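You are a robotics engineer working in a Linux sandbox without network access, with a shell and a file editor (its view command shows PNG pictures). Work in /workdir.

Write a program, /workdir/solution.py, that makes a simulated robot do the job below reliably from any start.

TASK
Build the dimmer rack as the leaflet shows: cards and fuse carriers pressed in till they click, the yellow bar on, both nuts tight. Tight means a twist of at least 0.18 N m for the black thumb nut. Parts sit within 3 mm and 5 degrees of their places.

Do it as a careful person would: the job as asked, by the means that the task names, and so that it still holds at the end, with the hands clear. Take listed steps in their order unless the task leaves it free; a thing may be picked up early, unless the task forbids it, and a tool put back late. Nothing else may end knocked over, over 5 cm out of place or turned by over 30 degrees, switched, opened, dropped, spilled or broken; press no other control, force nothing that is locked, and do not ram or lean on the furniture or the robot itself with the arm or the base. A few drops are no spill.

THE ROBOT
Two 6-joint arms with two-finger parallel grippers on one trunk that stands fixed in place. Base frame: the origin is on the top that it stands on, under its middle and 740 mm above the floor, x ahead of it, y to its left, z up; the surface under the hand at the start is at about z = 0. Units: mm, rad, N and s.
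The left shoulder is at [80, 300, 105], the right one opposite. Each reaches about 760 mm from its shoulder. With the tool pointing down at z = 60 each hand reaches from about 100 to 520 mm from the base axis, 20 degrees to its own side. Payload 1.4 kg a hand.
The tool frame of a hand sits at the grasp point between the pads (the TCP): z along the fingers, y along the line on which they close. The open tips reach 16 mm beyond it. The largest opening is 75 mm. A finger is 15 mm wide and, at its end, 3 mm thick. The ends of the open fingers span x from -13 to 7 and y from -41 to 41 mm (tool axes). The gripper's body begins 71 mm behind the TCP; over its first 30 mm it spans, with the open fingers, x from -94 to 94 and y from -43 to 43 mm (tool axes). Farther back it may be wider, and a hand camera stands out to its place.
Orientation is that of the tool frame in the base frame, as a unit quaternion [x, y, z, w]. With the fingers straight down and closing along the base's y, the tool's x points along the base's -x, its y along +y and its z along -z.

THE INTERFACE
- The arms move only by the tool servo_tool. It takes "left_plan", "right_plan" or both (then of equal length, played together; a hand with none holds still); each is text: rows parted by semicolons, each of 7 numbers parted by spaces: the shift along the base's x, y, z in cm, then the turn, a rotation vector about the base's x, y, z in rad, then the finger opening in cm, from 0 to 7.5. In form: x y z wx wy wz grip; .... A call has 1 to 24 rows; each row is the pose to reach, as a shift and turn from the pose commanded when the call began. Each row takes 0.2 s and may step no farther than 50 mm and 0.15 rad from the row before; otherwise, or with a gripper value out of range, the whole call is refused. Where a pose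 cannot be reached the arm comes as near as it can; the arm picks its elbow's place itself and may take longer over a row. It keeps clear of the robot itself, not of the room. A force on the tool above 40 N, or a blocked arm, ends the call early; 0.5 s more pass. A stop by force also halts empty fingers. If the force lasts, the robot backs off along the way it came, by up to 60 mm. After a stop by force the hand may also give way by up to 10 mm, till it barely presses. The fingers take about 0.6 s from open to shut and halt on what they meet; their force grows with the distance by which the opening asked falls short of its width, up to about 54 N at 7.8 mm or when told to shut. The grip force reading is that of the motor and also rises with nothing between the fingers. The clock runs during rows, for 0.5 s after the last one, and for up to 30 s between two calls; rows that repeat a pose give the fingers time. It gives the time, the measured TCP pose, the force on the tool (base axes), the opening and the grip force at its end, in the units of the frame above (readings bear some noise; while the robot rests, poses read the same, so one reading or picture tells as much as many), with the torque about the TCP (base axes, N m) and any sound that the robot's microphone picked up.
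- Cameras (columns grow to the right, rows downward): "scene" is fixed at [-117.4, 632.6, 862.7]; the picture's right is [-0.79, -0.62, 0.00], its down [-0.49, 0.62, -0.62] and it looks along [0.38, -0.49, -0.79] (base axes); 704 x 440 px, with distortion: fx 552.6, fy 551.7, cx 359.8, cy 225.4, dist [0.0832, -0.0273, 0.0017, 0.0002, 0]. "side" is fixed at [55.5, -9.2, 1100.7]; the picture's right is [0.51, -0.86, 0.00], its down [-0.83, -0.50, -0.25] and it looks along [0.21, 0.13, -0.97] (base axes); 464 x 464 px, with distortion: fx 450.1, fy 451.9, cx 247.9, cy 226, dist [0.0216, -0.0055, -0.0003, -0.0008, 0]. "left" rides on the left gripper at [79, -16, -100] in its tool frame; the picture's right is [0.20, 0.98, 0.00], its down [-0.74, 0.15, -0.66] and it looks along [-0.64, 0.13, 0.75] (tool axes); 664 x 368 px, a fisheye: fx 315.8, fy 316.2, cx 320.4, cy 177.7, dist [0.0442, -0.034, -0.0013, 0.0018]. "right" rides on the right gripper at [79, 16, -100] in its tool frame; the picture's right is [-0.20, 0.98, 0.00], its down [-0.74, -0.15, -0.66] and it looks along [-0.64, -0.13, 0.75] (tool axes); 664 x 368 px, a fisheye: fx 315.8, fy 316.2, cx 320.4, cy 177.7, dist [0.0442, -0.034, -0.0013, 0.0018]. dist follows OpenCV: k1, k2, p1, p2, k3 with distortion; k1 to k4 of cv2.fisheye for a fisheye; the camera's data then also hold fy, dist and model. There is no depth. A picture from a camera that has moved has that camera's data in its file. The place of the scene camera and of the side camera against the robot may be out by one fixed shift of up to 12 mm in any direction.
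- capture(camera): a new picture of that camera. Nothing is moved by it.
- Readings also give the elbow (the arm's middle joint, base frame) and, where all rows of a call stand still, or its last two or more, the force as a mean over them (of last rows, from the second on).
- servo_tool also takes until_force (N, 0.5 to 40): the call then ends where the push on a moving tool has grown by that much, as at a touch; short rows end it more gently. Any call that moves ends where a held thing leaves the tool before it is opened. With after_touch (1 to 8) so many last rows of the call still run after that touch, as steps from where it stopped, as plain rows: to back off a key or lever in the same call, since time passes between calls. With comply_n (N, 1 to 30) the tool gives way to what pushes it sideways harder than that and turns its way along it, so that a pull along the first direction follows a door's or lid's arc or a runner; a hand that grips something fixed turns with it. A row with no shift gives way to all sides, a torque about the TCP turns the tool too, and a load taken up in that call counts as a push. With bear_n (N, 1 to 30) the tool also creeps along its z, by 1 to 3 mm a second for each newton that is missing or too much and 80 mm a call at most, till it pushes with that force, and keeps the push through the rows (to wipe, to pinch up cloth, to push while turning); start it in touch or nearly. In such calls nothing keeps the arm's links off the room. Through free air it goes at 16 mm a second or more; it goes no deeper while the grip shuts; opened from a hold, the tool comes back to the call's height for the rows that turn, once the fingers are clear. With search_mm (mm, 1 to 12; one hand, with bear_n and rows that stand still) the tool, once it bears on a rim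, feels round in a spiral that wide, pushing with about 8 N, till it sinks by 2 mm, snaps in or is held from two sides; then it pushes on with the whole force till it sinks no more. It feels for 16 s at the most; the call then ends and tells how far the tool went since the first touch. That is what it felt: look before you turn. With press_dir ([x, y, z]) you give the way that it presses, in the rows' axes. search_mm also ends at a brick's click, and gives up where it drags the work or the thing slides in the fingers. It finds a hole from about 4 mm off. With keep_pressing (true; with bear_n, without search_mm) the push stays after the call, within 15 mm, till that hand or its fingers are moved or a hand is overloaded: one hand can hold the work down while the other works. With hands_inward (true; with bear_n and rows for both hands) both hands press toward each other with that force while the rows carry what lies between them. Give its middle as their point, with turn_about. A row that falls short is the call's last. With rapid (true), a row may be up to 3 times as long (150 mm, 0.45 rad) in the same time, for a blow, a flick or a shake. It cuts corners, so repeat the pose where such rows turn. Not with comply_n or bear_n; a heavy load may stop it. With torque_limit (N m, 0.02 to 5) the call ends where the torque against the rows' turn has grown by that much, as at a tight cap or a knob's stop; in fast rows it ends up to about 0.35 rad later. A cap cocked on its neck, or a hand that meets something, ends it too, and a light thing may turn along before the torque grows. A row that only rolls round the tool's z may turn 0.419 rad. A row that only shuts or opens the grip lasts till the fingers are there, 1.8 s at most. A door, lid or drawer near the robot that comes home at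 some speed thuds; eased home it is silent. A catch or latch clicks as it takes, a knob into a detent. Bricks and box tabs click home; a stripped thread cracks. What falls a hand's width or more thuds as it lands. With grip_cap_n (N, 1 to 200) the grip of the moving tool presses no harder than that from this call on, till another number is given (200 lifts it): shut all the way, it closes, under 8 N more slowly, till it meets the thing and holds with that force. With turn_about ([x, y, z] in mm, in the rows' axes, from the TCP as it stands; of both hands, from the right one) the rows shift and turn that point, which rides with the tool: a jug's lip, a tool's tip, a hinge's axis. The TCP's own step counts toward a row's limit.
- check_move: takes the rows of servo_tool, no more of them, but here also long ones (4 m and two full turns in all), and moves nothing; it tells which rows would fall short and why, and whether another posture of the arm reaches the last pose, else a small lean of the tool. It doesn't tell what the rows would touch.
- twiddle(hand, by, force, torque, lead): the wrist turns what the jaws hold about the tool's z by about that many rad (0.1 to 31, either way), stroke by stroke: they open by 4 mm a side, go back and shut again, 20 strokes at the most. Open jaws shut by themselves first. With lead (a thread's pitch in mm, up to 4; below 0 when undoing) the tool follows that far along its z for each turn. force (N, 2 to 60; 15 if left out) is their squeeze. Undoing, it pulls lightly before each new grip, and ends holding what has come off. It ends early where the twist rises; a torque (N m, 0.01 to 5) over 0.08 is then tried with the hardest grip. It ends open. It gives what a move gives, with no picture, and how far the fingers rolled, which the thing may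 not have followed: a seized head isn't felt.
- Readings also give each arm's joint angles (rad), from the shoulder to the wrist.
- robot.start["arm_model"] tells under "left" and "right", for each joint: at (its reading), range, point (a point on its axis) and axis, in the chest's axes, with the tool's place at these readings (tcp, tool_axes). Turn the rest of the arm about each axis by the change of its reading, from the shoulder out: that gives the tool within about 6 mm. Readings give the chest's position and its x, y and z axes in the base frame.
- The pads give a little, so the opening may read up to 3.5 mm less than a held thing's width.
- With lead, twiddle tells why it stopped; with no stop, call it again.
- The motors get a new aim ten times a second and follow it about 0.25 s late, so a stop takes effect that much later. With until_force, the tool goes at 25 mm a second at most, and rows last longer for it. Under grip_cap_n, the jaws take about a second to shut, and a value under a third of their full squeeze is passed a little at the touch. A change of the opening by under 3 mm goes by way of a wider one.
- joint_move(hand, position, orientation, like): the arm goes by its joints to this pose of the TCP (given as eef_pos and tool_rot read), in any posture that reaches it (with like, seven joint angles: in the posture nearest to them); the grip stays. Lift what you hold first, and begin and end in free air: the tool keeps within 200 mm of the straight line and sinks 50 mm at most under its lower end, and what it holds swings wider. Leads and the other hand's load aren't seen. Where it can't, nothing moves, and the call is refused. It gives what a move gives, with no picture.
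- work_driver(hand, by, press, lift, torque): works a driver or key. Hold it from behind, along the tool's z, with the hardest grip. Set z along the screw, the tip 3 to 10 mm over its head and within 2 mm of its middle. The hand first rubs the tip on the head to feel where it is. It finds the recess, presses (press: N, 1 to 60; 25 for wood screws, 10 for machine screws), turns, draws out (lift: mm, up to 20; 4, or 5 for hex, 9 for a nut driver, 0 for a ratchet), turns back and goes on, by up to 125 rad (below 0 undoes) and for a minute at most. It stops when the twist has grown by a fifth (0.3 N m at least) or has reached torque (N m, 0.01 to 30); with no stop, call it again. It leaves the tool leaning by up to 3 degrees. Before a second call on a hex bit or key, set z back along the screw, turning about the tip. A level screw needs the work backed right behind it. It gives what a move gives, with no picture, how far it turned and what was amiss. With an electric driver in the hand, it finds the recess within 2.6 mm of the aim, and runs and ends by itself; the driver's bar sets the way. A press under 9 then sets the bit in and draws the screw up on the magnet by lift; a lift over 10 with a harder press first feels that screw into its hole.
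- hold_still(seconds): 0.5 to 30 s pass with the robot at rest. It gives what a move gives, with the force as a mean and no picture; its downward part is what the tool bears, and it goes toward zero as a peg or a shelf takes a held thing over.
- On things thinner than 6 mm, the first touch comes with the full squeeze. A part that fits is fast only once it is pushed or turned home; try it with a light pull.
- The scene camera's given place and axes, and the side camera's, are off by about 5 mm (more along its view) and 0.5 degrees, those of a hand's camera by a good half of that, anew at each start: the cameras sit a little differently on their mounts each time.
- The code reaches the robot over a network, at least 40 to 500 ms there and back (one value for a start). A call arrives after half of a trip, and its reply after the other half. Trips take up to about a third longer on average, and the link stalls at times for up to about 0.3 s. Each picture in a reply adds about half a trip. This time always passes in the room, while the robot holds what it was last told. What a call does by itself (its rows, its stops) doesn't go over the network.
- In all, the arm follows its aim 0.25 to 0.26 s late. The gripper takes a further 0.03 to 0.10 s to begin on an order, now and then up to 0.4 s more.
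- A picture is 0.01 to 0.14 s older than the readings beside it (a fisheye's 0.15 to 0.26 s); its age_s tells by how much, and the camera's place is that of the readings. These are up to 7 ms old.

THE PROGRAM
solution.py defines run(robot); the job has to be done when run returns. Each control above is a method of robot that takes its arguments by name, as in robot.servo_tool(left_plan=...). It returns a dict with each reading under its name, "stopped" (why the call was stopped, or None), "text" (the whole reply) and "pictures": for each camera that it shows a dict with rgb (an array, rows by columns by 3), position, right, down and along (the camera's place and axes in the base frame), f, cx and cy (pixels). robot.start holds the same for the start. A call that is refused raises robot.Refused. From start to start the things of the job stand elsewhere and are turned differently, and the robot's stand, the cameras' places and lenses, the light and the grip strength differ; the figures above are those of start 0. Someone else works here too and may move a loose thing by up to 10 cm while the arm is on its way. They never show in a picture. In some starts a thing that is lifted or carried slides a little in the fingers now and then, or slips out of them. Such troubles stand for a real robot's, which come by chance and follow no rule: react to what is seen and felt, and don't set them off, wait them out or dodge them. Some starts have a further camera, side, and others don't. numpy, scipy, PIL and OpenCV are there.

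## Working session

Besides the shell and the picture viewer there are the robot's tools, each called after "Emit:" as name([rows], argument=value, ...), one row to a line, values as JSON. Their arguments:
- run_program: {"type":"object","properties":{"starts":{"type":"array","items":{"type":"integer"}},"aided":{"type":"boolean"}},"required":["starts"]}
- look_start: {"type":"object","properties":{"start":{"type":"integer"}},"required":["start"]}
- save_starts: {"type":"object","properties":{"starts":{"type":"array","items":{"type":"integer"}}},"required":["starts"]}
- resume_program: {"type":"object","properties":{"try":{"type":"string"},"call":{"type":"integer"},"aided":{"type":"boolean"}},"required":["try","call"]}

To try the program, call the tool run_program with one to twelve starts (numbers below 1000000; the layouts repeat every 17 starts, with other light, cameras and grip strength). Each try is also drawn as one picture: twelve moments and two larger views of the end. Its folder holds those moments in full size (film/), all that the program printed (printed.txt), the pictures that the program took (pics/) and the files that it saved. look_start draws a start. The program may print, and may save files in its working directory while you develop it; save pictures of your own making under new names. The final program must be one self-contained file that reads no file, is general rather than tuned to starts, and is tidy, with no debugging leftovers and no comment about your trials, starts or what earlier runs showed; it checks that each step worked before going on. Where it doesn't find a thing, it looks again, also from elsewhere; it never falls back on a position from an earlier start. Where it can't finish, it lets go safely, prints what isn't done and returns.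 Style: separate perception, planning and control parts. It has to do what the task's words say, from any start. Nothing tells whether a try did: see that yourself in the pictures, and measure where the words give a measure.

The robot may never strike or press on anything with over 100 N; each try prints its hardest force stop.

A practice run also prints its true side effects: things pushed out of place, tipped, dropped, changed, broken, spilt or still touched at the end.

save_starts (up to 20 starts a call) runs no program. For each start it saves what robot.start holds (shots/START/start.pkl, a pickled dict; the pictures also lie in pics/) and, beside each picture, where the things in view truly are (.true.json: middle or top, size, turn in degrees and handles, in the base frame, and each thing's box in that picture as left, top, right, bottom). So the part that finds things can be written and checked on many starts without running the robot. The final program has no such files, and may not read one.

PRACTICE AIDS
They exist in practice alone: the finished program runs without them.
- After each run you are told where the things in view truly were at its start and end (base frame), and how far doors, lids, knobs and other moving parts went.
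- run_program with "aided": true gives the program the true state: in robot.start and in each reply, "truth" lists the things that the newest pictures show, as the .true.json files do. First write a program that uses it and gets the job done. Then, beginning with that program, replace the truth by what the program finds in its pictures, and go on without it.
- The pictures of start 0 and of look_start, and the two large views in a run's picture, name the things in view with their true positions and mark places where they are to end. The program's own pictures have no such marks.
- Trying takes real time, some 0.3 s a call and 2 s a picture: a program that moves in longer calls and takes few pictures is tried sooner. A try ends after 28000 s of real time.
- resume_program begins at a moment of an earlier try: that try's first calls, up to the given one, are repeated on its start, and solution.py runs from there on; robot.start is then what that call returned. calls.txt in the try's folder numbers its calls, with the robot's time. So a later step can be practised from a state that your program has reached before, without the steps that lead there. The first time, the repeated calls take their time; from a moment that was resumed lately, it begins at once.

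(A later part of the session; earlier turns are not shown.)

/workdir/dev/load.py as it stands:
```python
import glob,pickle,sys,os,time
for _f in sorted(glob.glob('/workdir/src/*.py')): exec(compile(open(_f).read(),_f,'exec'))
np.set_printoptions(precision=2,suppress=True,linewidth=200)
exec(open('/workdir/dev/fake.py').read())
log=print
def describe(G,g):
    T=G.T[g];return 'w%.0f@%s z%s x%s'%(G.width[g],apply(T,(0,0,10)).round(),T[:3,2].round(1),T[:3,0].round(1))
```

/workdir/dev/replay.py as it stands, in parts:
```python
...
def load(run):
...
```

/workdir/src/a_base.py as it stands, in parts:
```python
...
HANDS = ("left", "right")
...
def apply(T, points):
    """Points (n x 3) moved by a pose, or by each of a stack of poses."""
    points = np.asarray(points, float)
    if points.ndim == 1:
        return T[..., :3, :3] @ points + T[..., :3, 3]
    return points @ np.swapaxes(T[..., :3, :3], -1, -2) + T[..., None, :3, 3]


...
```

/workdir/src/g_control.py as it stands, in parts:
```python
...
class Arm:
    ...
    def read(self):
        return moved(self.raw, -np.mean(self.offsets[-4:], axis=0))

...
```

```bash
cd /workdir && cat src/i_handle.py src/j_fit.py src/k_job.py
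```

```text
# =====================================================================================
# The job, part 2: handling the parts
# =====================================================================================


def squared(hold, grip):
    """A part's pose in the hand once the pads have centred and aligned it."""
    line, middle = hold[:3, :3] @ grip[:3, 1], apply(hold, apply(grip, PAD_Z * EZ))
    return shift(*middle * (1, 0, 1)) @ pose(rot(np.cross(line, EY))) @ shift(*-middle) @ hold


def hold_information(hold, slide, twist):
    """How firmly a held part's pose is known, if it may have slid and twisted so much between the pads."""
    to_tool = shift(z=-PAD_Z) @ hold
    lever = np.array([six(to_tool @ small(1e-3 * row) @ inv(to_tool)) for row in np.eye(6)]).T / 1e-3
    return lever.T @ np.diag(np.array([slide, 0.7, slide, 0.02, twist, 0.02]) ** -2.0) @ lever


def lift_for(part):
    """How far a part has to be lifted to be free."""
    x, y, z = min(apply(part.T, part.body.corners), key=lambda corner: corner[2])
    return RACK_TOP + 8 - z if abs(x - SLOT_X) < 52 and abs(y) < 80 and z < RACK_TOP - 10 else LIFT


def gap_suits(gap, width):
    return max(width - 4.5, EMPTY_GAP) < gap < width + 2.5


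class Handler(Looker):
    """Picks parts up, passes them from hand to hand and lays them down."""

    def route_for(self, part, place, aside=False):
        scene, arm, grips = self.scene, self.scene.holder(part), GRIPS[part.kind].shunning(part.bad_grips)
        obstacles = scene.things([part])
        if arm:
            grips = grips.plus(inv(arm.hold), *arm.held_by)
            starts = {hand: np.r_[np.full(len(grips.T) - 1, np.inf), 0 if hand == arm.hand else np.inf] for hand in HANDS}
        else:
            picks = {hand: Choices(scene.models[hand], grips, part.T[None], grips.cost, obstacles, rise=lift_for(part))
                     for hand in HANDS}
            starts = {hand: picks[hand].by_grip for hand in HANDS}
        route = plan_route(scene.models, grips, starts, place, obstacles, self.rng, aside)
        if route:
            route.part, route.place = part, place
            route.pick = None if arm else picks[route.hand].tool_for(route.grip)
        return route

    def approach(self, arm, part, tool, width):
        """Brings the open fingers round a part that lies about or that the other hand holds."""
        scene, planned = self.scene, self.scene.middle_of(part)
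        G = inv(scene.pose_of(part)) @ tool
        self.travel_to(arm, tool @ backed(BACK_OFF), width + FINGER_PLAY)
        view = scene.look(arm.hand)
        if not scene.locate(part, [view], 1.0, 0.02) or np.linalg.norm(scene.middle_of(part) - planned) > 6:
            raise Trouble("the %s isn't where it was" % part.kind, planned)
        for other in [] if scene.holder(part) else scene.strays(view, planned):
            if other is not part and not scene.locate(other, [view], 3.0, 0.1):
                raise Trouble("the %s isn't where it was" % other.kind, scene.middle_of(other))
        tool = scene.pose_of(part) @ G
        arm.line(tool @ backed(REACH + 6), 80.0, until_force=12)
        arm.settle(tool @ backed(REACH + 6), 1.5)
        met = arm.line(tool, 25.0, until_force=12)
        if not met:
            arm.settle(tool, 1.0)
        return not met

    def take(self, arm, part, tool, grips, grip):
        scene, width, giver = self.scene, grips.width[grip], self.scene.holder(part)
        G = inv(scene.pose_of(part)) @ tool
        arrived = self.approach(arm, part, tool, width)
        hold = squared(inv(arm.tool) @ scene.pose_of(part), G)
        if arrived:
            arm.grip(0.0)
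        log('      gripped', part.kind, 'width', width, 'gap', arm.gap, 'off', six(inv(scene.pose_of(part) @ G) @ arm.tool) * [1, 1, 1, 57, 57, 57])  # DEV
        if not arrived or not gap_suits(arm.gap, width):
            part.bad_grips.append(G)
            arm.grip(max(width + FINGER_PLAY, arm.gap + 8 * arrived))
            arm.line(arm.tool @ backed(BACK_OFF), 60.0)
            raise Trouble("the fingers didn't get the %s" % part.kind, scene.middle_of(part))
        if giver:
            giver.load = None
        arm.load, arm.hold, arm.held_by = part, hold, (width, grips.fits[grip])
        if giver:
            self.draw_back(giver, FINGER_PLAY, BACK_OFF)
        else:
            arm.line(moved(arm.aimed_tool, lift_for(part) * EZ), 50.0)
        self.check_hold(arm)

    def check_hold(self, arm, views=None, slide=1.5, twist=0.05):
        """Measures how the part sits between the pads."""
        part = arm.load
        if not gap_suits(arm.gap, arm.held_by[0]):
            arm.held_by = (round(arm.gap), False)
        part.information = hold_information(arm.hold, slide, twist)
        if not (self.scene.locate(part, views or [self.scene.look(arm.hand)], 0.2, 0.003)
                or self.scene.locate(part, self.look_round([part], 2), slide, twist)):
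            raise Trouble("the %s doesn't sit in the hand as it did" % part.kind, self.scene.middle_of(part))

    def draw_back(self, arm, play, back):
        arm.grip(arm.held_by[0] + play)
        arm.line(arm.aimed_tool @ backed(back), 60.0)

    def let_go(self, arm, play, back):
        part = arm.load
        part.T, arm.load = self.scene.pose_of(part), None
        self.draw_back(arm, play, back)

    def carry(self, arm, tool, look=lambda: None):
        """Takes a held part to where it is with the tool at a pose, and makes sure that it hasn't slid far."""
        hold = arm.hold
        self.travel_to(arm, tool)
        self.check_hold(arm, look(), 3.0, 0.1)
        distance, angle = gap_between(inv(hold), inv(arm.hold))
        if distance > 5 or angle > 0.12:
            raise Trouble("the %s has slid in the fingers" % arm.load.kind)

    def pass_over(self, route):
        giver, taker = self.arms[route.hand], self.arms[other_hand(route.hand)]
        G = route.grips.T[route.grip] @ inv(route.tool) @ route.take_tool
        self.carry(giver, route.tool)
        self.take(taker, route.part, self.scene.pose_of(route.part) @ G, route.grips, route.take)

    def lay(self, route):
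        arm, part = self.arms[route.hand], route.part
        T = route.tool @ arm.hold
        self.carry(arm, moved(route.tool, LIFT * EZ))
        arm.line(moved(T, 6 * EZ) @ inv(arm.hold), 60.0, until_force=8)
        arm.settle(moved(T, 6 * EZ) @ inv(arm.hold), 1.5)
        arm.line(moved(T, -0.5 * EZ) @ inv(arm.hold), 15.0, until_force=8)
        self.let_go(arm, FINGER_PLAY, BACK_OFF)
        part.set_aside = True
        if not self.scene.locate(part, [self.scene.look(arm.hand)], 2.0, 0.05):
            raise Trouble("the %s hasn't stayed where it was laid" % part.kind, self.scene.middle_of(part))


# =====================================================================================
# The job, part 3: fitting the parts
# =====================================================================================

PRESS_FORCES = (7.0, 12.0, 16.0, 20.0, 24.0, 27.0)
PITCH, RUN_SQUEEZE = 1.0, 35.0
SEATED_TORQUE, TIGHT_TORQUE, NUT_STIFFNESS = 0.15, 0.28, 0.7


class Place:
    """Where a part belongs. Above that: where it meets the rim of its hole, where it rests before it is pressed or
    screwed home, and where it is lined up. Also how far the fingers open and draw back from it."""

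    def __init__(self, name, kind, at, rim, rest):
        self.name, self.kind, self.T, self.rim, self.rest = name, kind, shift(*at), rim, rest
        self.rise, self.play, self.back = (rim + 9.0, FINGER_PLAY, 14.0) if kind == "nut" else (rim + 14.0, 6.0, 35.0)

    def offset(self, T):
        """How far the top of a part is beside this place at the most, and how far above it."""
        top = SHAPES[self.kind].high[:, 2].max()
        ends = np.array([(0.0, y, top) for _, y in STUDS] if self.kind == "bar" else [(0.0, 0.0, top)])
        points = apply(T, ends) - self.T[:3, 3]
        return np.linalg.norm(abs(points[:, :2]) - abs(ends[:, :2]), axis=1).max(), points[:, 2].max() - top


def slot(number, kind):
    return Place("the %s in slot %d" % (kind, number), kind, (SLOT_X, SLOT_Y[number - 1], SEAT_Z),
                 GUIDE_TOP - SEAT_Z - 8, 6.5)


STEPS = [[slot(3, "control card"), slot(1, "power card")],
         [slot(number, "triac card") for number in (2, 4, 5)],
         [Place("fuse carrier %d" % (k + 1), "fuse carrier", (x, y, SOCKET_TOP - 22), 22.0, 6.5)
          for k, (x, y) in enumerate(SOCKETS)],
         [Place("the bar", "bar", (STUDS[0][0], 0, RACK_TOP), STUD_TOP - RACK_TOP, 0.0)],
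         [Place("nut %d" % (k + 1), "nut", (x, y, RACK_TOP + 10.5), STUD_TOP - RACK_TOP - 10.5, 6.0)
          for k, (x, y) in enumerate(STUDS)]]
PLACES = [place for step in STEPS for place in step]


class Fitter(Handler):
    """Brings held parts into their places and makes them fast."""

    def views(self, arm, hands):
        views = [self.scene.look(hand) for hand in hands]
        return [view for view in views if view.sighting or view.hand == arm.hand]

    def height(self, arm, place):
        return place.offset(self.scene.pose_of(arm.load))[1]

    def hover(self, arm, T, hands):
        """Holds a part still at a pose, as the cameras see it."""
        for _ in range(3):
            arm.centre(T @ inv(arm.hold))
            self.check_hold(arm, self.views(arm, hands), 1.0, 0.03)
            off = apply(inv(T) @ self.scene.pose_of(arm.load), arm.load.body.corners) - arm.load.body.corners
            log('      hover', six(inv(T) @ self.scene.pose_of(arm.load)) * [1, 1, 1, 57, 57, 57])  # DEV
            if np.abs(off).max() < 1.8:
                break

    def enter(self, arm, place, T, hands, radius):
        """Feels the part into its hole and down to where it rests. Tells whether it has got there."""
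        def tool_at(height):
            return moved(T, height * EZ) @ inv(arm.hold)

        if place.kind not in CARDS:
            arm.stir(tool_at(place.rim), 5.0, radius, 1 / STUDS[0][1] if place.kind == "bar" else 0.0)
        arm.line(tool_at(max(place.rim - 11, place.rest - 2)), 15.0)
        log('      entered', place.offset(self.scene.pose_of(arm.load)), 'rim', place.rim, 'F', arm.force, true_near(arm))  # DEV
        if place.kind == "nut":
            self.check_hold(arm, self.views(arm, hands), 1.0, 0.03)
            beside, above = place.offset(self.scene.pose_of(arm.load))
            log('      nut seen', beside, above)  # DEV
            return beside < 1.8 and above < place.rest + 2
        if self.height(arm, place) > place.rim - 6:
            return False
        arm.line(tool_at(place.rest + 8), 40.0, until_force=10)
        arm.stir(tool_at(place.rest + 3), 5.0, 1.0, 0.0)
        log('      rests', place.offset(self.scene.pose_of(arm.load)), 'F', arm.force, true_near(arm))  # DEV
        return self.height(arm, place) < place.rest + 7

    def press(self, arm, place):
        """Presses the part home, harder and harder till it clicks. Tells whether it is home."""
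        clicks = arm.clicks
        for force in PRESS_FORCES[:1 if place.kind == "bar" else None]:
            stopped = arm.push(force)
            log('      pressed', force, place.offset(self.scene.pose_of(arm.load)), 'F', arm.force, true_near(arm))  # DEV
            if stopped or arm.clicks > clicks:
                break
        if not stopped:
            arm.push(force / 3)
        arm.push(0.0)
        log('      eased', place.offset(self.scene.pose_of(arm.load)), 'F', arm.force, true_near(arm))  # DEV
        return arm.clicks > clicks or self.height(arm, place) < 2

    def fit(self, route):
        scene, arm, part, place = self.scene, self.arms[route.hand], route.part, route.place
        T, hands = route.tool @ arm.hold, [arm.hand]

        def look():
            views = self.watch(arm, place)
            hands.extend(view.hand for view in views)
            return views + [scene.look(arm.hand)]

        self.carry(arm, moved(route.tool, place.rise * EZ), look)
        try:
            for radius in (2.5, 2.5, 4.0, 3.0):
                self.hover(arm, moved(T, (place.rim + 5) * EZ), hands)
                if self.enter(arm, place, T, hands, radius) and (place.kind == "nut" or self.press(arm, place)):
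                    break
                arm.line(moved(T, (place.rim + 7) * EZ) @ inv(arm.hold), 25.0)
            else:
                raise Trouble("%s doesn't go in" % place.name)
        except Trouble:
            arm.line(moved(T, place.rise * EZ) @ inv(arm.hold), 25.0)
            raise
        self.let_go(arm, place.play, place.back)
        self.confirm(part, place, moved(T, place.rest * (place.kind == "nut") * EZ), self.views(arm, hands))

    def confirm(self, part, place, T, views):
        """Makes sure that a part that has been let go is at a pose in its place."""
        part.T, part.information = T, spring_at(part.body.middle, 1.5, 0.02)
        seen = self.scene.locate(part, views, 2.0, 0.02)
        beside, above = place.offset(part.T)
        log('      confirm', place.name, seen, beside, above, true_near(None, part.T[:3, 3]))  # DEV
        if not seen or beside > 4 or above > place.offset(T)[1] + 3:
            raise Trouble("%s hasn't stayed in" % place.name, self.scene.middle_of(part))
        part.T, part.place, part.fast = T, place, place.kind != "nut"

    def run_down(self, arm, tools, drags):
        """Turns a gripped nut along some tool poses. Tells whether it has met the bar."""
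        if arm.follow(arm.joints(tools[1:]), 1.13, torque_limit=SEATED_TORQUE):
            return True
        drags.append(arm.torque[2])
        return drags[-1] - np.median(drags) > SEATED_TORQUE

    def tighten(self, arm, tools, drags):
        """Turns a gripped nut in ever smaller steps. Tells whether the wrist has felt that it is tight."""
        at, twists = 0.0, [0.0, 0.0]
        while min(twists[-2:]) < TIGHT_TORQUE:
            at += np.clip(0.7 * (TIGHT_TORQUE - twists[-1]) / NUT_STIFFNESS, 0.015, 0.2) / STROKE_STEP
            if at > len(tools) - 1 or len(twists) > 30 or not gap_suits(arm.gap, NUT_WIDTH):
                return False
            arm.follow([arm.joints(blend(tools[int(at)], tools[math.ceil(at)], at % 1))], 0.5, rest=2)
            twists.append(arm.torque[2] - np.median(drags))
            log('      twist %.2f at %.2f' % (twists[-1], at * STROKE_STEP), true_near(arm))  # DEV
        return True

    def stroke(self, arm, tools, seated, drags):
        """Grips a nut, runs it down or tightens it, opens and turns back. Gives the angle and whether it is done."""
        arm.settle(tools[0], 1.5, 2)
        arm.grip(0.0, grip_cap_n=200 if seated else RUN_SQUEEZE)
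        gripped = gap_suits(arm.gap, NUT_WIDTH)
        done = gripped and (self.tighten if seated else self.run_down)(arm, moved(tools, -1.5 * EZ), drags)
        last = np.argmin(gap_between(tools, arm.tool)[1])
        log('      stroke', 'gap', arm.gap, 'angle', last, 'M', arm.torque, 'F', arm.force, done, true_near(arm))  # DEV
        arm.grip(NUT_WIDTH + FINGER_PLAY, grip_cap_n=200)
        arm.follow(arm.joints(tools[last::-1]), 1.13)
        if not gripped:
            raise Trouble("the fingers didn't get the nut")
        return last * STROKE_STEP, done

    def screw(self, part):
        """Runs a nut down its stud, stroke by stroke, and tightens it."""
        scene, place = self.scene, part.place
        hand, tools = plan_strokes(scene.models, place, scene.things([part]))
        arm, height, middle = self.arms[hand], place.offset(part.T)[1], len(tools) // 2
        sunk = PITCH * STROKE_STEP * np.arange(len(tools))[:, None] / (2 * math.pi)
        log('   strokes', hand, len(tools), tools[0][:3, 2], true_near(None, part.T[:3, 3]))  # DEV
        self.park(self.arms[other_hand(hand)])
        self.travel_to(arm, moved(tools[middle], (height + place.back) * EZ), NUT_WIDTH + FINGER_PLAY)
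        seated, tight, drags, left = False, False, [0.05], 2 * math.pi * (height + 3) / PITCH
        try:
            scene.look(hand)
            arm.line(moved(tools[middle], height * EZ), 30.0, until_force=12)
            arm.follow(arm.joints(moved(tools[middle::-1], height * EZ)))
            while left > 0 and not tight:
                angle, done = self.stroke(arm, moved(tools, (height - sunk) * EZ), seated, drags)
                seated, tight = done, seated and done
                left, height = left - max(angle, 1.0), max(height - PITCH * angle / (2 * math.pi), 0.0)
        finally:
            arm.follow(arm.joints(moved(tools[:middle + 1], height * EZ)))
            arm.line(moved(arm.aimed_tool, place.back * EZ), 40.0)
            part.T, part.information = moved(place.T, height * EZ), spring_at(part.body.middle, 2.0, 0.02)
            seen = scene.locate(part, [scene.look(hand)], 2.0, 0.02)
            beside, above = place.offset(part.T)
            log('      screwed', seen, beside, above, tight, true_near(arm))  # DEV
            if not seen or beside > 4:
                part.place = None
                raise Trouble("%s has come off" % place.name, scene.middle_of(part))
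            part.T, part.fast = moved(place.T, max(above, 0.0) * EZ), tight and above < 2.5


# =====================================================================================
# The job, part 4: what comes next
# =====================================================================================


class Job(Fitter):
    def unfinished(self, places):
        return [place for place in places if not any(part.place is place and part.fast for part in self.scene.parts)]

    def route_aside(self, part):
        return self.route_for(part, next(place for place in self.unfinished(PLACES) if place.kind == part.kind), True)

    def best_route(self, parts, places):
        """The cheapest route of any of the parts to the first of the places that has a good one."""
        routes = []
        for place in places:
            routes += filter(None, [self.route_for(part, place) for part in parts if part.kind == place.kind])
            if any(route.cost < DEAD_END for route in routes):
                break
        return min(routes, key=lambda route: route.cost, default=None)

    def choose(self, places):
        """A route for a part that is wanted now, or for one that is in its way."""
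        scene, held = self.scene, [arm.load for arm in self.arms.values() if arm.load]
        if held:
            return self.best_route(held, places) or self.route_aside(held[0])
        wanted = [part for part in scene.lying() if part.kind in [place.kind for place in places]]
        route = self.best_route([part for part in wanted if not scene.lying_on(part)], places)
        if route and route.cost < DEAD_END:
            return route
        for place in places:
            if scene.missing()[place.kind]:
                self.search(place.kind)
                return None
        spots = np.array([scene.middle_of(part) for part in wanted] + [place.T[:3, 3] for place in places])
        others = [(min(part.body.distance(apply(inv(part.T), spots), 80.0)), part) for part in scene.lying()
                  if part not in wanted and not part.set_aside and not scene.lying_on(part)]
        covers = [cover for part in wanted for cover in scene.lying_on(part) if not scene.lying_on(cover)]
        for part in covers + [part for away, part in sorted(others, key=lambda pair: pair[0]) if away < 80]:
            aside = self.route_aside(part)
            if aside:
                return aside
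        route = self.best_route(wanted, places)
        if not route:
            raise Trouble("there is no way to get a %s to its place" % places[0].kind, spots[0])
        return route

    def advance(self, places):
        """Does the next thing that brings a part nearer to one of these places."""
        started = [part for part in self.scene.parts if part.place in places]
        if started:
            return self.screw(started[0])
        route = self.choose(places)
        route and log('  route', route.part.kind, self.scene.middle_of(route.part), 'held' if route.pick is None else 'pick', route.hand, route.action, route.place.name, 'cost %.1f' % route.cost, describe(route.grips, route.grip), route.action == 'pass' and describe(route.grips, route.take), route.tool[:3, 3])  # DEV
        if route and route.pick is not None:
            self.take(self.arms[route.hand], route.part, route.pick, route.grips, route.grip)
        elif route:
            {"pass": self.pass_over, "lay": self.lay, "fit": self.fit}[route.action](route)

    def attempt(self, action, *arguments):
        """Does something. If that goes wrong, it looks at what has happened and gives False."""
        try:
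            action(*arguments)
            return True
        except Trouble as trouble:
            log('TROUBLE', trouble)  # DEV
            self.scene.unseen = []
            if trouble.near is not None and action != self.review:
                self.attempt(self.review, trouble.near)
            return False

    def put_down(self):
        """Lays aside whatever is still held."""
        for _ in range(4):
            held = [arm.load for arm in self.arms.values() if arm.load]
            route = held and self.route_aside(held[0])
            if route:
                self.attempt({"pass": self.pass_over, "lay": self.lay}[route.action], route)

    def build(self):
        if any(self.attempt(self.survey) for _ in range(2)):
            for kind in KIT:
                if self.scene.missing()[kind]:
                    self.attempt(self.search, kind)
            for step in STEPS:
                turns, troubles = 12 * len(step), 4 + 3 * len(step)
                while self.unfinished(step) and turns and troubles:
                    checkpoint(self, self.unfinished(step)[0])  # DEV
                    turns, troubles = turns - 1, troubles - (not self.attempt(self.advance, self.unfinished(step)))
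            self.put_down()
        for arm in self.arms.values():
            self.attempt(self.park, arm)
        undone = [place.name for place in self.unfinished(PLACES)]
        print("Not done: " + ", ".join(undone) if undone else "The rack is built.")


def run(robot):
    Job(robot).build()
```

```bash
cd /workdir && cat dev/hooks.py dev/build.py dev/point.py dev/fake.py dev/lg.sh dev/fits.py dev/replay.py; ls; ls runs 2>/dev/null | tail -40; nproc
```

```text
# ---- development only: logs everything to files
import pickle,traceback,sys,time,base64,zlib
np.set_printoptions(precision=2,suppress=True,linewidth=200)
DEV=dict(views=[],calls=[],log=open('dev.txt','w'),n=0,scene=None,truth=None,t0=time.time(),points={})
RESUME=globals().get('RESUME');SUBSETS=globals().get('SUBSETS',{})
def log(*a):
    print('[%d c%d v%d cpu%.0f]'%(time.time()-DEV['t0'],DEV['n'],len(DEV['views']),time.process_time()),*a,file=DEV['log'],flush=True)
def true_of(word,near=None):
    return [(t['centre'],t.get('yaw'),t.get('tilt')) for t in DEV['truth'] or [] if word in t['name']]
def true_near(arm,p=None):
    p=arm.tool[:3,3] if arm else p;B=inv(DEV['scene'].models['left'].stand);out=[]
    for t in DEV['truth'] or []:
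        if any(w in t['name'] for w in('card','fuse','nut','bar')): out.append((np.linalg.norm((np.array(t['centre'])-apply(B,p))*[1,1,.3]),t['name'][:5],t['centre'],t.get('yaw'),t.get('tilt')))
    return min(out)[1:] if out else ''
LIMIT=globals().get('LIMIT',3300)
class TimeUp(BaseException): pass
class Spy:
    def __init__(s,r): s._r=r;s.start=dict(r.start);s.Refused=r.Refused;DEV['truth']=r.start.get('truth')
    def __getattr__(s,name):
        def f(**kw):
            if time.time()-DEV['t0']>LIMIT: raise TimeUp()
            try: rep=getattr(s._r,name)(**kw)
            except s.Refused as e:
                log('REFUSED',name,str(e)[:300]);raise
            DEV['n']+=1
            if rep.get('truth'): DEV['truth']=rep['truth']
            DEV['calls'].append((name,kw,{k:v for k,v in rep.items() if k not in('pictures','text')}))
            if name!='capture':
                h=kw.get('hand') or('left' if 'left_plan' in kw else 'right')
                odd={k:v for k,v in rep.items() if not k.startswith(('left_','right_','chest','stop')) and k not in('pictures','text','truth','time') and 'joints allow' not in k}
                log('   ',name,h,{k:(v.count(';')+1 if k.endswith('plan') else v) for k,v in kw.items()},'t',rep.get('time'),'F',rep.get(h+'_mean force',rep.get(h+'_force')),'Mz',rep.get(h+'_ft_torque')[2],'gap',rep.get(h+'_finger_gap'),rep.get(h+'_finger_force'),rep['stopped'] or '',odd or '')
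            return rep
        return f
_snap=Scene.snap
def snap(self,hand):
    DEV['scene']=self;v=_snap(self,hand);v.number=len(DEV['views']);v.truth=DEV['truth']
    v.parts=[(p.kind,self.pose_of(p)) for p in self.parts];v.call=DEV['n'];DEV['views'].append(v);return v
Scene.snap=snap
def state(sc):
    return dict(models={h:dict(x=m.x,stand=m.stand,sightings=list(m.sightings),finger_sighting=m.finger_sighting) for h,m in sc.models.items()},leaflet=[T for _,T in sc.leaflet],white=dict(sc.white),
        parts=[{k:(v and v.name if k=='place' else v) for k,v in vars(p).items() if k!='body'} for p in sc.parts],lens=DEV['lens'],rng=sc.rng.bit_generator.state,
        arms={h:{k:(v and sc.parts.index(v) if k=='load' else list(v) if k=='offsets' else v) for k,v in vars(a).items() if k not in('robot','model','arms')} for h,a in sc.arms.items()})
def restore(sc,S):
    for h,m in sc.models.items():
        d=S['models'][h];m.stand=d['stand'];m.sightings=list(d['sightings']);m.finger_sighting=d['finger_sighting'];m.adopt(d['x'])
    sc.leaflet=[(LEAFLET,T) for T in S['leaflet']];sc.white=S['white'];sc.parts=[];sc.rng.bit_generator.state=S['rng']
    for d in S['parts']:
        p=Part(d['kind'],d['T'],d['information']);vars(p).update(d);p.place=next((q for q in PLACES if q.name==d['place']),None);sc.parts.append(p)
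    for h,a in sc.arms.items():
        vars(a).update(S['arms'][h]);a.load=None if a.load is None else sc.parts[a.load]
def checkpoint(job,place):
    DEV['points'][DEV['n']]=dict(state(job.scene),place=place.name);log('CHECKPOINT',place.name)
def dump():
    sc=DEV['scene']
    if sc is None: return
    pickle.dump(dict(state(sc),views=[dict(rgb=v.rgb,hand=v.hand,stances=v.stances,camera=v.camera,white=v.white,sighting=v.sighting,truth=v.truth,parts=v.parts,call=v.call) for v in DEV['views']],calls=DEV['calls'],points=DEV['points']),open('dev.pkl','wb'))
_run=run
def run(robot):
    spy=Spy(robot)
    if RESUME:
        S=pickle.loads(zlib.decompress(base64.b64decode(RESUME)));DEV['n']=S['n']
        spy.start['pictures']={h:dict(p,rgb=np.zeros((368,664,3))) for h,p in S['lens'].items()}
        def survey(self):
            restore(self.scene,S);DEV['scene']=self.scene
        Job.survey=survey
        del STEPS[:[any(p.name==S['place'] for p in s) for s in STEPS].index(True)]
        if S.get('only'): STEPS[:]=[[p for p in s if any(w in p.name for w in S['only'])] for s in STEPS]
    else:
        key=tuple(round(v) for v in robot.start['pictures']['scene']['position'])
        if key in SUBSETS: STEPS[:]=[[p for p in s if any(w in p.name for w in SUBSETS[key])] for s in STEPS]
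    DEV['lens']={h:{k:spy.start['pictures'][h][k] for k in('f','fy','cx','cy','dist')} for h in HANDS}
    try: _run(spy)
    except TimeUp: log('TIME UP');print('TIME UP')
    except Exception: log(traceback.format_exc());print(traceback.format_exc()[-300:])
    dump();print('calls',DEV['n'],'views',len(DEV['views']),'cpu %.0f'%time.process_time(),'real %.0f'%(time.time()-DEV['t0']))
def describe(G,g):
    T=G.T[g];return 'w%.0f@%s z%s x%s'%(G.width[g],apply(T,(0,0,10)).round(),T[:3,2].round(1),T[:3,0].round(1))
# build.py [hooks] [extra ...] [START=word,word ...] [RUN@CALL[=word,word]]
import glob,sys,pickle,base64,zlib
src=''.join(open(f).read() for f in sorted(glob.glob('/workdir/src/*.py')))
if len(sys.argv)==1: src=''.join(l for l in src.splitlines(True) if '# DEV' not in l)
subsets={}
for a in sys.argv[1:]:
    if '@' in a:
        a,_,only=a.partition('=');run,n=a.split('@');S=pickle.load(open(f'/workdir/runs/{run}/dev.pkl','rb'))['points'][int(n)];S['n']=int(n);S['only']=only and only.split(',')
        src+='\nRESUME=%r\n'%base64.b64encode(zlib.compress(pickle.dumps(S)))
    elif '=' in a:
        s,w=a.split('=');st=pickle.load(open(f'/workdir/shots/{s}/start.pkl','rb'));subsets[tuple(round(v) for v in st['pictures']['scene']['position'])]=w.split(',')
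if subsets: src+='\nSUBSETS=%r\n'%subsets
for a in sys.argv[1:]:
    if '@' not in a and '=' not in a: src+='\n\n'+open(f'/workdir/dev/{a}.py').read()
open('/workdir/solution.py','w').write(src)
compile(src,'solution.py','exec');print(len(src.splitlines()),'lines')
exec(open('/workdir/dev/replay.py').read())
def checkpoint(*a): pass
def true_near(*a): return ''
def at(run,call):
    D=pickle.load(open(f'/workdir/runs/{run}/dev.pkl','rb'));n=max(k for k in D['points'] if k<=call);S=D['points'][n]
    job=Job(Fake(0));sc=job.scene
    for h,m in sc.models.items():
        d=S['models'][h];m.stand=d['stand'];m.sightings=list(d['sightings']);m.finger_sighting=d['finger_sighting'];m.adopt(d['x'])
    sc.leaflet=[(LEAFLET,T) for T in S['leaflet']];sc.white=S['white'];sc.parts=[];sc.rng.bit_generator.state=S['rng']
    for d in S['parts']:
        p=Part(d['kind'],d['T'],d['information']);vars(p).update(d);p.place=next((q for q in PLACES if q.name==d['place']),None);sc.parts.append(p)
    for h,a in sc.arms.items():
        vars(a).update(S['arms'][h]);a.load=None if a.load is None else sc.parts[a.load];a.robot.T[h]=a.aim
    return job,sc,D
def nearest(sc,p): return min(sc.parts,key=lambda q:np.linalg.norm(sc.middle_of(q)[:2]-p[:2]))
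def truth_parts(D,call,sc):
    t=[c[2]['truth'] for c in D['calls'][:call] if c[2].get('truth')][-1];B=sc.models['left'].stand
    return [(x['name'],apply(B,np.array(x['centre'])).round(),x['yaw'],x['tilt']) for x in t]
# a robot that only follows its rows, to test the planning offline
import pickle
class Fake:
    class Refused(Exception): pass
    def __init__(s,start):
        s.start=pickle.load(open(f'/workdir/shots/{start}/start.pkl','rb'));s.T={h:pose(Rotation.from_quat(s.start[h+'_tool_rot']).as_matrix(),s.start[h+'_eef_pos']) for h in HANDS};s.gap={h:75. for h in HANDS};s.n=0
    def rep(s):
        r={'stopped':None,'text':''}
        for h in HANDS: r.update({h+'_tool_rot':Rotation.from_matrix(s.T[h][:3,:3]).as_quat(),h+'_eef_pos':s.T[h][:3,3],h+'_finger_gap':s.gap[h],h+'_force':[0,0,0],h+'_ft_torque':[0,0,0]})
        return r
    def servo_tool(s,**kw):
        for h in HANDS:
            if h+'_plan' in kw:
                R=np.array([[float(x) for x in r.split()] for r in kw[h+'_plan'].split(';')]);assert len(R)<=24;s.n+=len(R)
                P=pose(rot(R[:,3:6])@s.T[h][:3,:3],s.T[h][:3,3]+R[:,:3]*10);d,a=gap_between(np.r_[[s.T[h]],P[:-1]],P);assert d.max()<=50 and a.max()<=.15,(d,a)
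                s.T[h]=P[-1];s.gap[h]=R[-1,6]*10
        return s.rep()
    def capture(s,camera):
        C=s.T[camera]@MOUNT[camera];p=dict(s.start['pictures'][camera]);p.update(right=C[:3,0],down=C[:3,1],along=C[:3,2],position=C[:3,3]);return {'pictures':{camera:p}}
#!/bin/bash
# lg.sh RUN FROM TO [pattern]
awk -v a=$2 -v b=$3 '{c=substr($2,2)+0; if($2 ~ /^c[0-9]/ && c>=a && c<=b) print}' /workdir/runs/$1/dev.txt | grep -v 'CHECKPOINT' | grep "${4:-.}" | sed -E 's/^\[[0-9]+ //; s/ cpu[0-9]+\] +/ /; s/np\.float(32|64)\(([-0-9.e]{1,5})[-0-9e]*\)/\2/g; s/([0-9]\.[0-9]{2})[0-9]+/\1/g; s/servo_tool //; s/(left|right)_plan.: //; s/  +/ /g; s/; the commanded pose is now the measured one//' | cut -c1-${W:-210}
import re,sys,glob,math
for f in sorted(sum([glob.glob(f'runs/{r}_start*/dev.txt') for r in sys.argv[1:]],[])):
    cur=None
    def out():
        if cur: print(f.split('/')[1][:12].ljust(12),cur['c'],cur['name'][-12:],cur['hand'][0],cur['w'],'lean %2.0f'%cur['lean'],cur['z'],'hov',cur['h'],'ent',cur['e'],'F',cur['F'],'blk' if cur['b'] else '',cur['end'])
    for l in open(f):
        m=re.search(r' (c\d+) .* route .* held (\w+) fit (.*) cost .* (w\d+)@.* z\[(.*?)\]',l)
        if m:
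            out();z=[float(x) for x in m[5].split()];cur=dict(c=m[1],hand=m[2],name=m[3],w=m[4],z=z,lean=math.degrees(math.atan2(math.hypot(z[0],z[1]),-z[2])),h=0,e=0,F=[],b=0,end='')
        elif cur:
            if ' hover ' in l: cur['h']+=1
            if ' entered ' in l: cur['e']+=1;cur['F'].append(0)
            if ' pressed ' in l: cur['F'][-1]=int(float(l.split('pressed')[1].split()[0]))
            if 'blocked' in l: cur['b']=1
            if 'TROUBLE' in l: cur['end']=l.split('TROUBLE')[1].strip()[-28:];out();cur=None
            elif ' confirm ' in l: cur['end']='ok';out();cur=None
    out()
exec(open('/workdir/dev/load.py').read())
def load(run):
    D=pickle.load(open(f'/workdir/runs/{run}/dev.pkl','rb'));start=int(run.split('start')[1])
    sc=Scene(Fake(0));views=[]
    for h,m in sc.models.items():
        d=D['models'][h];m.stand=d['stand'];m.sightings=d['sightings'];m.finger_sighting=d['finger_sighting'];m.adopt(d['x'])
    for k,d in enumerate(D['views']):
        v=View(d['rgb'],sc.lens[d['hand']],d['hand'],d['stances']);v.white=d['white'];v.sighting=d['sighting'];v.truth=d['truth'];v.number=k;v.parts=d['parts'];v.call=d['call'];v.camera0=d['camera'];place_view(v,sc.models);views.append(v);sc.white[v.hand]=v.white
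    sc.leaflet=[(LEAFLET,T) for T in D['leaflet']]
    for a in sc.arms.values(): a.raw=a.aim=forward(a.hand,REST)
    return sc,views,D
def draw(view,things,others=(),sc=2,gamma=.7,colour=(255,0,255),flip=True):
    im=cv2.resize((255*(view.rgb[...,::-1]/255)**gamma).astype(np.uint8),None,fx=sc,fy=sc,interpolation=cv2.INTER_CUBIC)
    for k,(b,T) in enumerate(things):
        if not len(b.edge): continue
        i,px,n,c=view.outline(b,T,[t for j,t in enumerate(things) if j!=k]+list(others))
        for p in px: cv2.circle(im,tuple(np.round(((p+.5)*sc-.5)*16).astype(int)),int(6*sc),colour,-1,cv2.LINE_AA,4)
    if flip: im=im[::-1,::-1].copy()
    cv2.putText(im,str(getattr(view,'number','')),(5,22),0,.7,(0,255,255),2)
    return im
def sheet(ims,cols,name='a'):
    ims=list(ims)
    while len(ims)%cols: ims.append(np.zeros_like(ims[0]))
    cv2.imwrite(f'/workdir/tmp/{name}.png',np.vstack([np.hstack(ims[i:i+cols]) for i in range(0,len(ims),cols)]))
def residuals(m):
    q,seen,w=(np.array(c) for c in zip(*m.sightings));e=six(seen@inv(m.camera(q,m.x)))
    return np.einsum('ni,nij,nj->n',e,w,e)
def show_model(m):
    x=m.x;print(m.hand,'base',x[:3],np.degrees(x[3:6]),'off',np.degrees(x[6:12]),'sag',np.degrees(x[12:18]),'mount',x[18:21],np.degrees(x[21:]))
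dev
pics
runs
shots
solution.py
src
start0
tmp
008_start12
008_start2
008_start7
009_start12
009_start2
010_start2
011_start12
011_start2
012_start2
013_start2
014_start12
014_start2
015_start2
016_start2
017_start12
017_start19
017_start2
017_start7
017_start9
018_start0
018_start12
018_start2
018_start7
019_start2
020_start0
020_start1
020_start10
020_start11
020_start2
020_start3
020_start4
020_start5
020_start6
020_start7
020_start8
020_start9
021_start0
021_start1
021_start2
021_start3
2
```

```bash
cd /workdir && cat tmp/s7.py; cat tmp/v1.py; cat tmp/v4.py
```

```text
exec(open('/workdir/dev/load.py').read())
from scipy.optimize import least_squares
free,hit,edge=pickle.load(open('tmp/self.pkl','rb'));B=ARM_BASE['left']
def seg(p,a,b):
    d=b-a;t=np.clip(((p-a)*d).sum(-1)/(d*d).sum(-1),0,1);return np.linalg.norm(p-a-t[...,None]*d,axis=-1)
def prep(q): return link_ends('left',q)
K=7
x0=np.r_[np.array([(0,30,0,10),(0,-30,0,10),(-20,35,-55,25),(-20,-35,-55,25),(-75,0,-66,35),(-44,0,-130,30),(82,-16,-110,25)],float).ravel(),48,38, 0,70,30,50, 0,90,55, 50,-15, 0,50,0,60]
def dist(x,pre,full=False):
    st,en,ax,tool=pre;S=x[:4*K].reshape(K,4);y=x[4*K:]
    P=np.concatenate([apply(tool,S[:,:3]),en[:,1:3]],1);r=np.r_[S[:,3],y[0],y[1]]
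    plate=seg(P,np.r_[B[0]+y[2],B[1]-y[3],y[4]],np.r_[B[0]+y[2],B[1]+y[3],y[4]])-y[5]
    base=seg(P,np.r_[B[:2],y[6]],np.r_[B[:2],y[7]])-y[8]
    u=(en[:,:1]-st[:,:1]);up=seg(P,st[:,:1]+u*y[10]/264,st[:,:1]+u)-y[9]
    col=seg(P,np.array([y[11],0,0]),np.array([y[11]+y[13],0,400]))-y[12]
    d=np.stack([plate,base,up,col],1)-r
    return d if full else d.min((1,2))
pf,ph,pe=prep(free[::3]),prep(hit),prep(edge)
def res(x): return np.r_[np.maximum(dist(x,ph)+1,0),np.minimum(dist(x,pe)-1,0),np.minimum(dist(x,pf)-1,0),(x-x0)*.1,(x[4*K-1]-25)*5]
x=x0
for sc in (30,10): x=least_squares(res,x,loss='soft_l1',f_scale=sc,max_nfev=30).x
print(x[:4*K].reshape(K,4).round(),x[4*K:].round())
d=dist(x,ph);f=dist(x,prep(free));print('hit',np.percentile(d,[50,75,90,95,99,100]),'free',np.percentile(f,[0,.1,1,5]))
D=dist(x,ph,True).reshape(len(d),-1).argmin(1);print(np.bincount(D,minlength=4*(K+2)).reshape(4,-1))
m=(ph[3][:,2,2]<-.7)&(ph[3][:,2,3]>10)&(ph[3][:,0,3]>90);print('front',m.sum(),np.percentile(d[m],[0,5,50,90,95,99,100]),np.percentile(dist(x,pe)[m],[0,1,5,50]))
pickle.dump(x,open('tmp/selfx.pkl','wb'))
exec(open('/workdir/dev/replay.py').read())
run=sys.argv[1];nums=[int(a) for a in sys.argv[3:]];half=int(sys.argv[2])
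sc,views,D=load(run);ims=[]
for n in nums:
    v=views[n];v.camera=v.camera0
    tools={h:sc.models[h].tool(v.stances[h][0]) for h in HANDS}
    k=min(range(len(v.parts)),key=lambda k:min(np.linalg.norm(apply(v.parts[k][1],SHAPES[v.parts[k][0]].middle)-tools[h][:3,3]) for h in HANDS if v.stances[h][1]<60))
    th=[(SHAPES[a],T) for a,T in v.parts];s=max(2,int(round(200/half)))
    c=v.lens.project(apply(inv(v.camera),apply(th[k][1],th[k][0].middle*[1,1,.4])))
    for t in ([],[th[k],(FIXTURE,ORIGIN)]):
        im=draw(v,t,[x for j,x in enumerate(th) if j!=k],sc=s,gamma=.6,flip=False)
        im=cv2.getRectSubPix(im,(2*half*s,2*half*s),tuple(float(x) for x in (c+.5)*s))[::-1,::-1].copy();cv2.putText(im,'%d %s'%(n,v.hand),(5,20),0,.6,(0,255,255),2);ims.append(im)
sheet(ims,4)
exec(open('/workdir/dev/replay.py').read())
# v4.py RUN:view,view ...
ims=[]
for a in sys.argv[1:]:
    run,nums=a.split(':');sc,views,D=load(run)
    for n in map(int,nums.split(',')):
        v=views[n];v.camera=v.camera0
        th=[(SHAPES[a],T) for a,T in v.parts]
        ims.append(draw(v,th+[(FIXTURE,ORIGIN)],sc=1.2,gamma=.7))
sheet(ims,2)
```

```bash
cd /workdir && cp -r src dev/old/src_020 && cat > tmp/e1.py <<'E'
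exec(open('/workdir/dev/load.py').read())
import glob
rows=[]
for f in sorted(glob.glob('runs/*/dev.pkl')):
    try: D=pickle.load(open(f,'rb'))
    except Exception as e: continue
    if 'models' not in D or 'calls' not in D: continue
    try: st=D['models']['right']['stand']
    except Exception: continue
    for k,(n,kw,r) in enumerate(D['calls']):
        for h in HANDS:
            if h+'_plan' in kw and h+'_elbow' in r:
                e=np.array(r[h+'_elbow']);w=apply(st,e);lean=any('leant' in str(x) or 'on something' in str(x) for x in list(r)+[r.get('stopped')])
                rows.append((f[5:-8],k,h,e,w,lean,r[h+'_joint angles'],np.linalg.norm(r[h+'_force'])))
R=[r for r in rows if r[2]=='right'];R.sort(key=lambda r:r[4][1])
seen=set()
for r in R[:400]:
    key=(r[0],r[1]//30)
    if key in seen: continue
    seen.add(key);print(r[0],r[1],r[3].round(),r[4].round(),r[5],'F%.0f'%r[7])
    if len(seen)>14: break
print('back')
rows.sort(key=lambda r:r[3][0]);seen=set()
for r in rows[:400]:
    key=(r[0],r[1]//30)
    if key in seen: continue
    seen.add(key);print(r[0],r[1],r[2],r[3].round(),r[4].round(),r[5],'F%.0f'%r[7])
    if len(seen)>14: break
print([ (r[0],r[1]) for r in rows if r[5]])
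E
python3 tmp/e1.py; cat dev/load.py
```

```text
020_start8 46 [  13. -416.  325.] [-317. -537.  325.] False F1
020_start7 33 [ -51. -403.  306.] [-427. -537.  306.] False F1
020_start0 578 [  67. -411.  334.] [-323. -530.  334.] False F1
020_start8 435 [ -55. -407.  300.] [-385. -528.  300.] False F1
020_start7 16 [ -53. -389.  312.] [-429. -523.  312.] False F1
020_start7 133 [  -3. -385.  337.] [-379. -518.  337.] False F1
020_start8 418 [ -18. -392.  329.] [-348. -513.  329.] False F0
020_start8 16 [ -53. -388.  312.] [-383. -509.  312.] False F2
020_start0 615 [-115. -391.  255.] [-505. -509.  255.] True F2
020_start0 16 [ -52. -388.  313.] [-441. -506.  313.] False F2
018_start0 16 [ -53. -388.  312.] [-438. -501.  312.] False F2
020_start3 110 [  -7. -442.  301.] [-392. -501.  301.] False F1
018_start0 88 [  -4. -387.  336.] [-389. -500.  336.] False F0
018_start7 16 [ -52. -388.  313.] [-432. -496.  313.] False F0
018_start7 38 [  19. -386.  342.] [-361. -494.  342.] False F1
back
020_start9 235 right [-136. -257.  250.] [-521. -159.  250.] False F1
020_start10 512 left [-125.  252.  263.] [-498.  236.  263.] False F0
020_start0 156 right [-123. -245.  263.] [-511. -363.  263.] False F1
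020_start1 459 right [-122. -242.  264.] [-500.  -59.  264.] False F2
020_start10 114 right [-121. -391.  247.] [-492. -407.  247.] False F1
020_start10 134 right [-121. -312.  276.] [-492. -328.  276.] False F1
009_start12 452 left [-120.  399.  242.] [-492.  386.  242.] False F1
020_start11 608 right [-119. -258.  272.] [-479.  -74.  272.] False F3
020_start0 598 right [-119. -386.  254.] [-508. -504.  254.] True F4
020_start11 113 right [-119. -310.  278.] [-479. -126.  278.] False F1
020_start7 145 left [-118.  336.  276.] [-494.  202.  276.] False F1
020_start0 615 right [-115. -391.  255.] [-505. -509.  255.] True F2
020_start6 602 right [-114. -404.  248.] [-489. -414.  248.] False F1
020_start6 599 right [-114. -409.  242.] [-489. -419.  242.] False F1
020_start6 179 right [-113. -330.  283.] [-488. -341.  283.] False F0
[('020_start0', 598), ('020_start0', 615), ('020_start0', 616), ('020_start0', 613), ('007_start14', 20), ('020_start0', 600), ('020_start0', 602), ('020_start0', 604), ('020_start0', 605), ('020_start0', 611), ('020_start0', 606), ('020_start0', 607), ('020_start0', 608), ('020_start0', 610), ('020_start0', 609), ('020_start0', 603)]
import glob,pickle,sys,os,time
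for _f in sorted(glob.glob('/workdir/src/*.py')): exec(compile(open(_f).read(),_f,'exec'))
np.set_printoptions(precision=2,suppress=True,linewidth=200)
exec(open('/workdir/dev/fake.py').read())
log=print
def describe(G,g):
    T=G.T[g];return 'w%.0f@%s z%s x%s'%(G.width[g],apply(T,(0,0,10)).round(),T[:3,2].round(1),T[:3,0].round(1))
```

```bash
cd /workdir && cat >> tmp/e1.py <<'E'
for r in rows:
    if r[0]=='007_start14' and 17<r[1]<23: print(r)
L=[r for r in rows if r[2]=='left'];L.sort(key=lambda r:r[4][0]-r[4][1]);seen=set()
for r in L[:400]:
    key=(r[0],r[1]//30)
    if key in seen: continue
    seen.add(key);print(r[0],r[1],r[3].round(),r[4].round(),r[5],'F%.0f'%r[7])
    if len(seen)>8: break
E
python3 tmp/e1.py | tail -14 | cut -c1-250; W=330 dev/lg.sh 007_start14 19 23 servo; ls runs/020_start0/ runs/020_start0/film | head -30
```

```text
020_start6 599 right [-114. -409.  242.] [-489. -419.  242.] False F1
020_start6 179 right [-113. -330.  283.] [-488. -341.  283.] False F0
[('020_start0', 598), ('020_start0', 615), ('020_start0', 616), ('020_start0', 613), ('007_start14', 20), ('020_start0', 600), ('020_start0', 602), ('020_start0', 604), ('020_start0', 605), ('020_start0', 611), ('020_start0', 606), ('020_start0', 607
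('007_start14', 20, 'left', array([-25. , 375.9, 332.2]), array([-355.98,  413.21,  332.2 ]), True, [0.724, -0.532, 0.0, 2.25, 1.035, 2.054, -1.901], np.float64(1.449137674618944))
('007_start14', 18, 'left', array([ 22. , 274.1, 360.8]), array([-309.81,  311.03,  360.8 ]), False, [-0.6, -0.251, 0.0, 1.911, 1.157, 1.339, -1.885], np.float64(1.077032961426901))
020_start1 205 [-32. 438. 292.] [-405.  621.  292.] False F1
020_start11 228 [ 24. 464. 291.] [-335.  648.  291.] False F1
020_start11 450 [-20. 417. 313.] [-379.  600.  313.] False F2
020_start11 561 [-87. 343. 304.] [-446.  527.  304.] False F1
020_start1 3 [-14. 395. 329.] [-388.  577.  329.] False F1
007_start1 30 [-74. 304. 320.] [-451.  513.  320.] False F2
007_start1 20 [  0. 378. 341.] [-377.  587.  341.] False F1
020_start11 525 [-17. 400. 325.] [-376.  584.  325.] False F1
020_start11 449 [ -6. 411. 323.] [-365.  594.  323.] False F1
c19 v6 left {'16} t 49.5 F [0.4, 0.0, 1.0] gap 75.0 0.1 
c21 v7 left {'18} t 52.9 F [1.1, -0.8, -0.5] gap 75.0 0.0 stopped in row 12 (left hand): the arm was blocked (upper arm on something outside) {'the left upper arm leant on something, up to 25 N': '', 'stops so far': 1, 'stopped in row 12 (left hand)': 'the arm was blocked (upper arm on something outside); the commanded pose is n
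runs/020_start0/:
calls.txt
dev.pkl
dev.txt
film
film.png
pics
printed.txt
solution.py

runs/020_start0/film:
00_0s.png
01_55s.png
02_93s.png
03_175s.png
04_273s.png
05_388s.png
06_607s.png
07_793s.png
08_981s.png
09_1213s.png
10_1417s.png
11_1689s.png
```

```bash
cd /workdir && python3 -c "
import pickle,numpy as np
for s in (0,14):
    st=pickle.load(open(f'shots/{s}/start.pkl','rb'))
    print(s,{k:np.round(v['position']) for k,v in st['pictures'].items()})
"; ls shots/14/ shots/14/pics 2>/dev/null; ls runs/007_start14/film; diff -rq src dev/old/src_020 && echo same
```

```text
0 {'scene': array([-117.,  633.,  863.]), 'right': array([ 320., -280.,  225.]), 'left': array([320., 281., 218.]), 'side': array([  56.,   -9., 1101.])}
14 {'scene': array([-224.,  402.,  927.]), 'right': array([ 322., -280.,  226.]), 'left': array([321., 280., 221.]), 'side': array([-555.,  740., 1509.])}
shots/14/:
pics
start.pkl

shots/14/pics:
000_left.json
000_left.png
000_left.true.json
000_right.json
000_right.png
000_right.true.json
000_scene.json
000_scene.png
000_scene.true.json
000_side.json
000_side.png
000_side.true.json
00_0s.png
01_6s.png
02_14s.png
03_14s.png
04_20s.png
05_25s.png
06_32s.png
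07_38s.png
08_44s.png
09_44s.png
10_49s.png
11_53s.png
same
```

View /workdir/shots/14/pics/000_side.png

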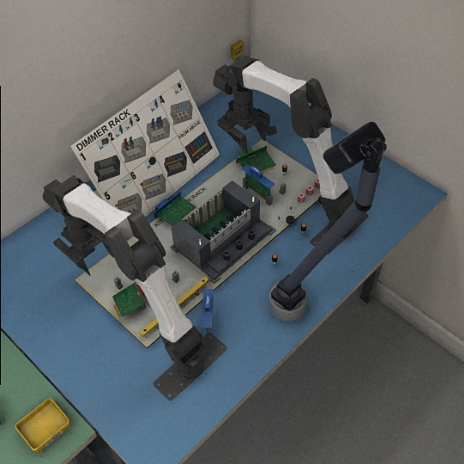

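View /workdir/runs/007_start14/film/11_53s.png

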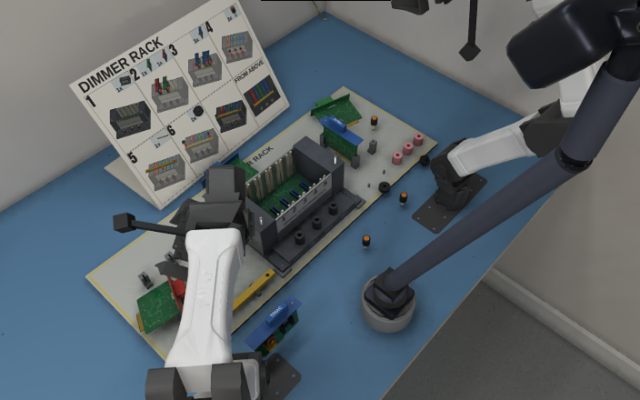

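```bash
cd /workdir && python3 -c "
import cv2,numpy as np,json
ims=[cv2.resize(cv2.imread('runs/007_start14/film/'+n)[220:400,130:380],None,fx=2,fy=2,interpolation=cv2.INTER_CUBIC) for n in ('00_0s.png','08_44s.png','10_49s.png','11_53s.png')]
cv2.imwrite('tmp/a.png',np.vstack([np.hstack(ims[:2]),np.hstack(ims[2:])]))
import pickle
D=pickle.load(open('runs/007_start14/dev.pkl','rb'))
for k in (1,15,19,20,21,22):
    t=D['calls'][k][2].get('truth') if k<len(D['calls']) else None
    print(k,[(x['name'],x['centre'],x.get('yaw'),x.get('tilt')) for x in t or [] if 'triac' in x['name']])
print([(x['name'],x.get('centre'),x.get('tilt')) for x in json.load(open('shots/14/pics/000_side.true.json')) if 'triac' in x['name']])
"
```

```text
1 [('triac card', [107.0, 190.0, 61.0], -136.0, 3), ('triac card', [320.0, -226.0, 60.0], -90.0, 2), ('triac card', [452.0, -7.0, 19.0], 95.0, 90)]
15 [('triac card', [102.0, 188.0, 61.0], -176.0, 4), ('triac card', [320.0, -226.0, 60.0], -90.0, 2), ('triac card', [452.0, -7.0, 19.0], 95.0, 90)]
19 [('triac card', [102.0, 188.0, 61.0], -179.0, 4), ('triac card', [320.0, -226.0, 60.0], -90.0, 2), ('triac card', [452.0, -7.0, 19.0], 95.0, 90)]
20 [('triac card', [101.0, 188.0, 61.0], -180.0, 4), ('triac card', [320.0, -226.0, 60.0], -90.0, 2), ('triac card', [452.0, -7.0, 19.0], 95.0, 90)]
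21 []
22 []Traceback (most recent call last):
  File "<string>", line 10, in <module>
    print([(x['name'],x.get('centre'),x.get('tilt')) for x in json.load(open('shots/14/pics/000_side.true.json')) if 'triac' in x['name']])
                                                                                                                                ~^^^^^^^^
TypeError: string indices must be integers, not 'str'
```

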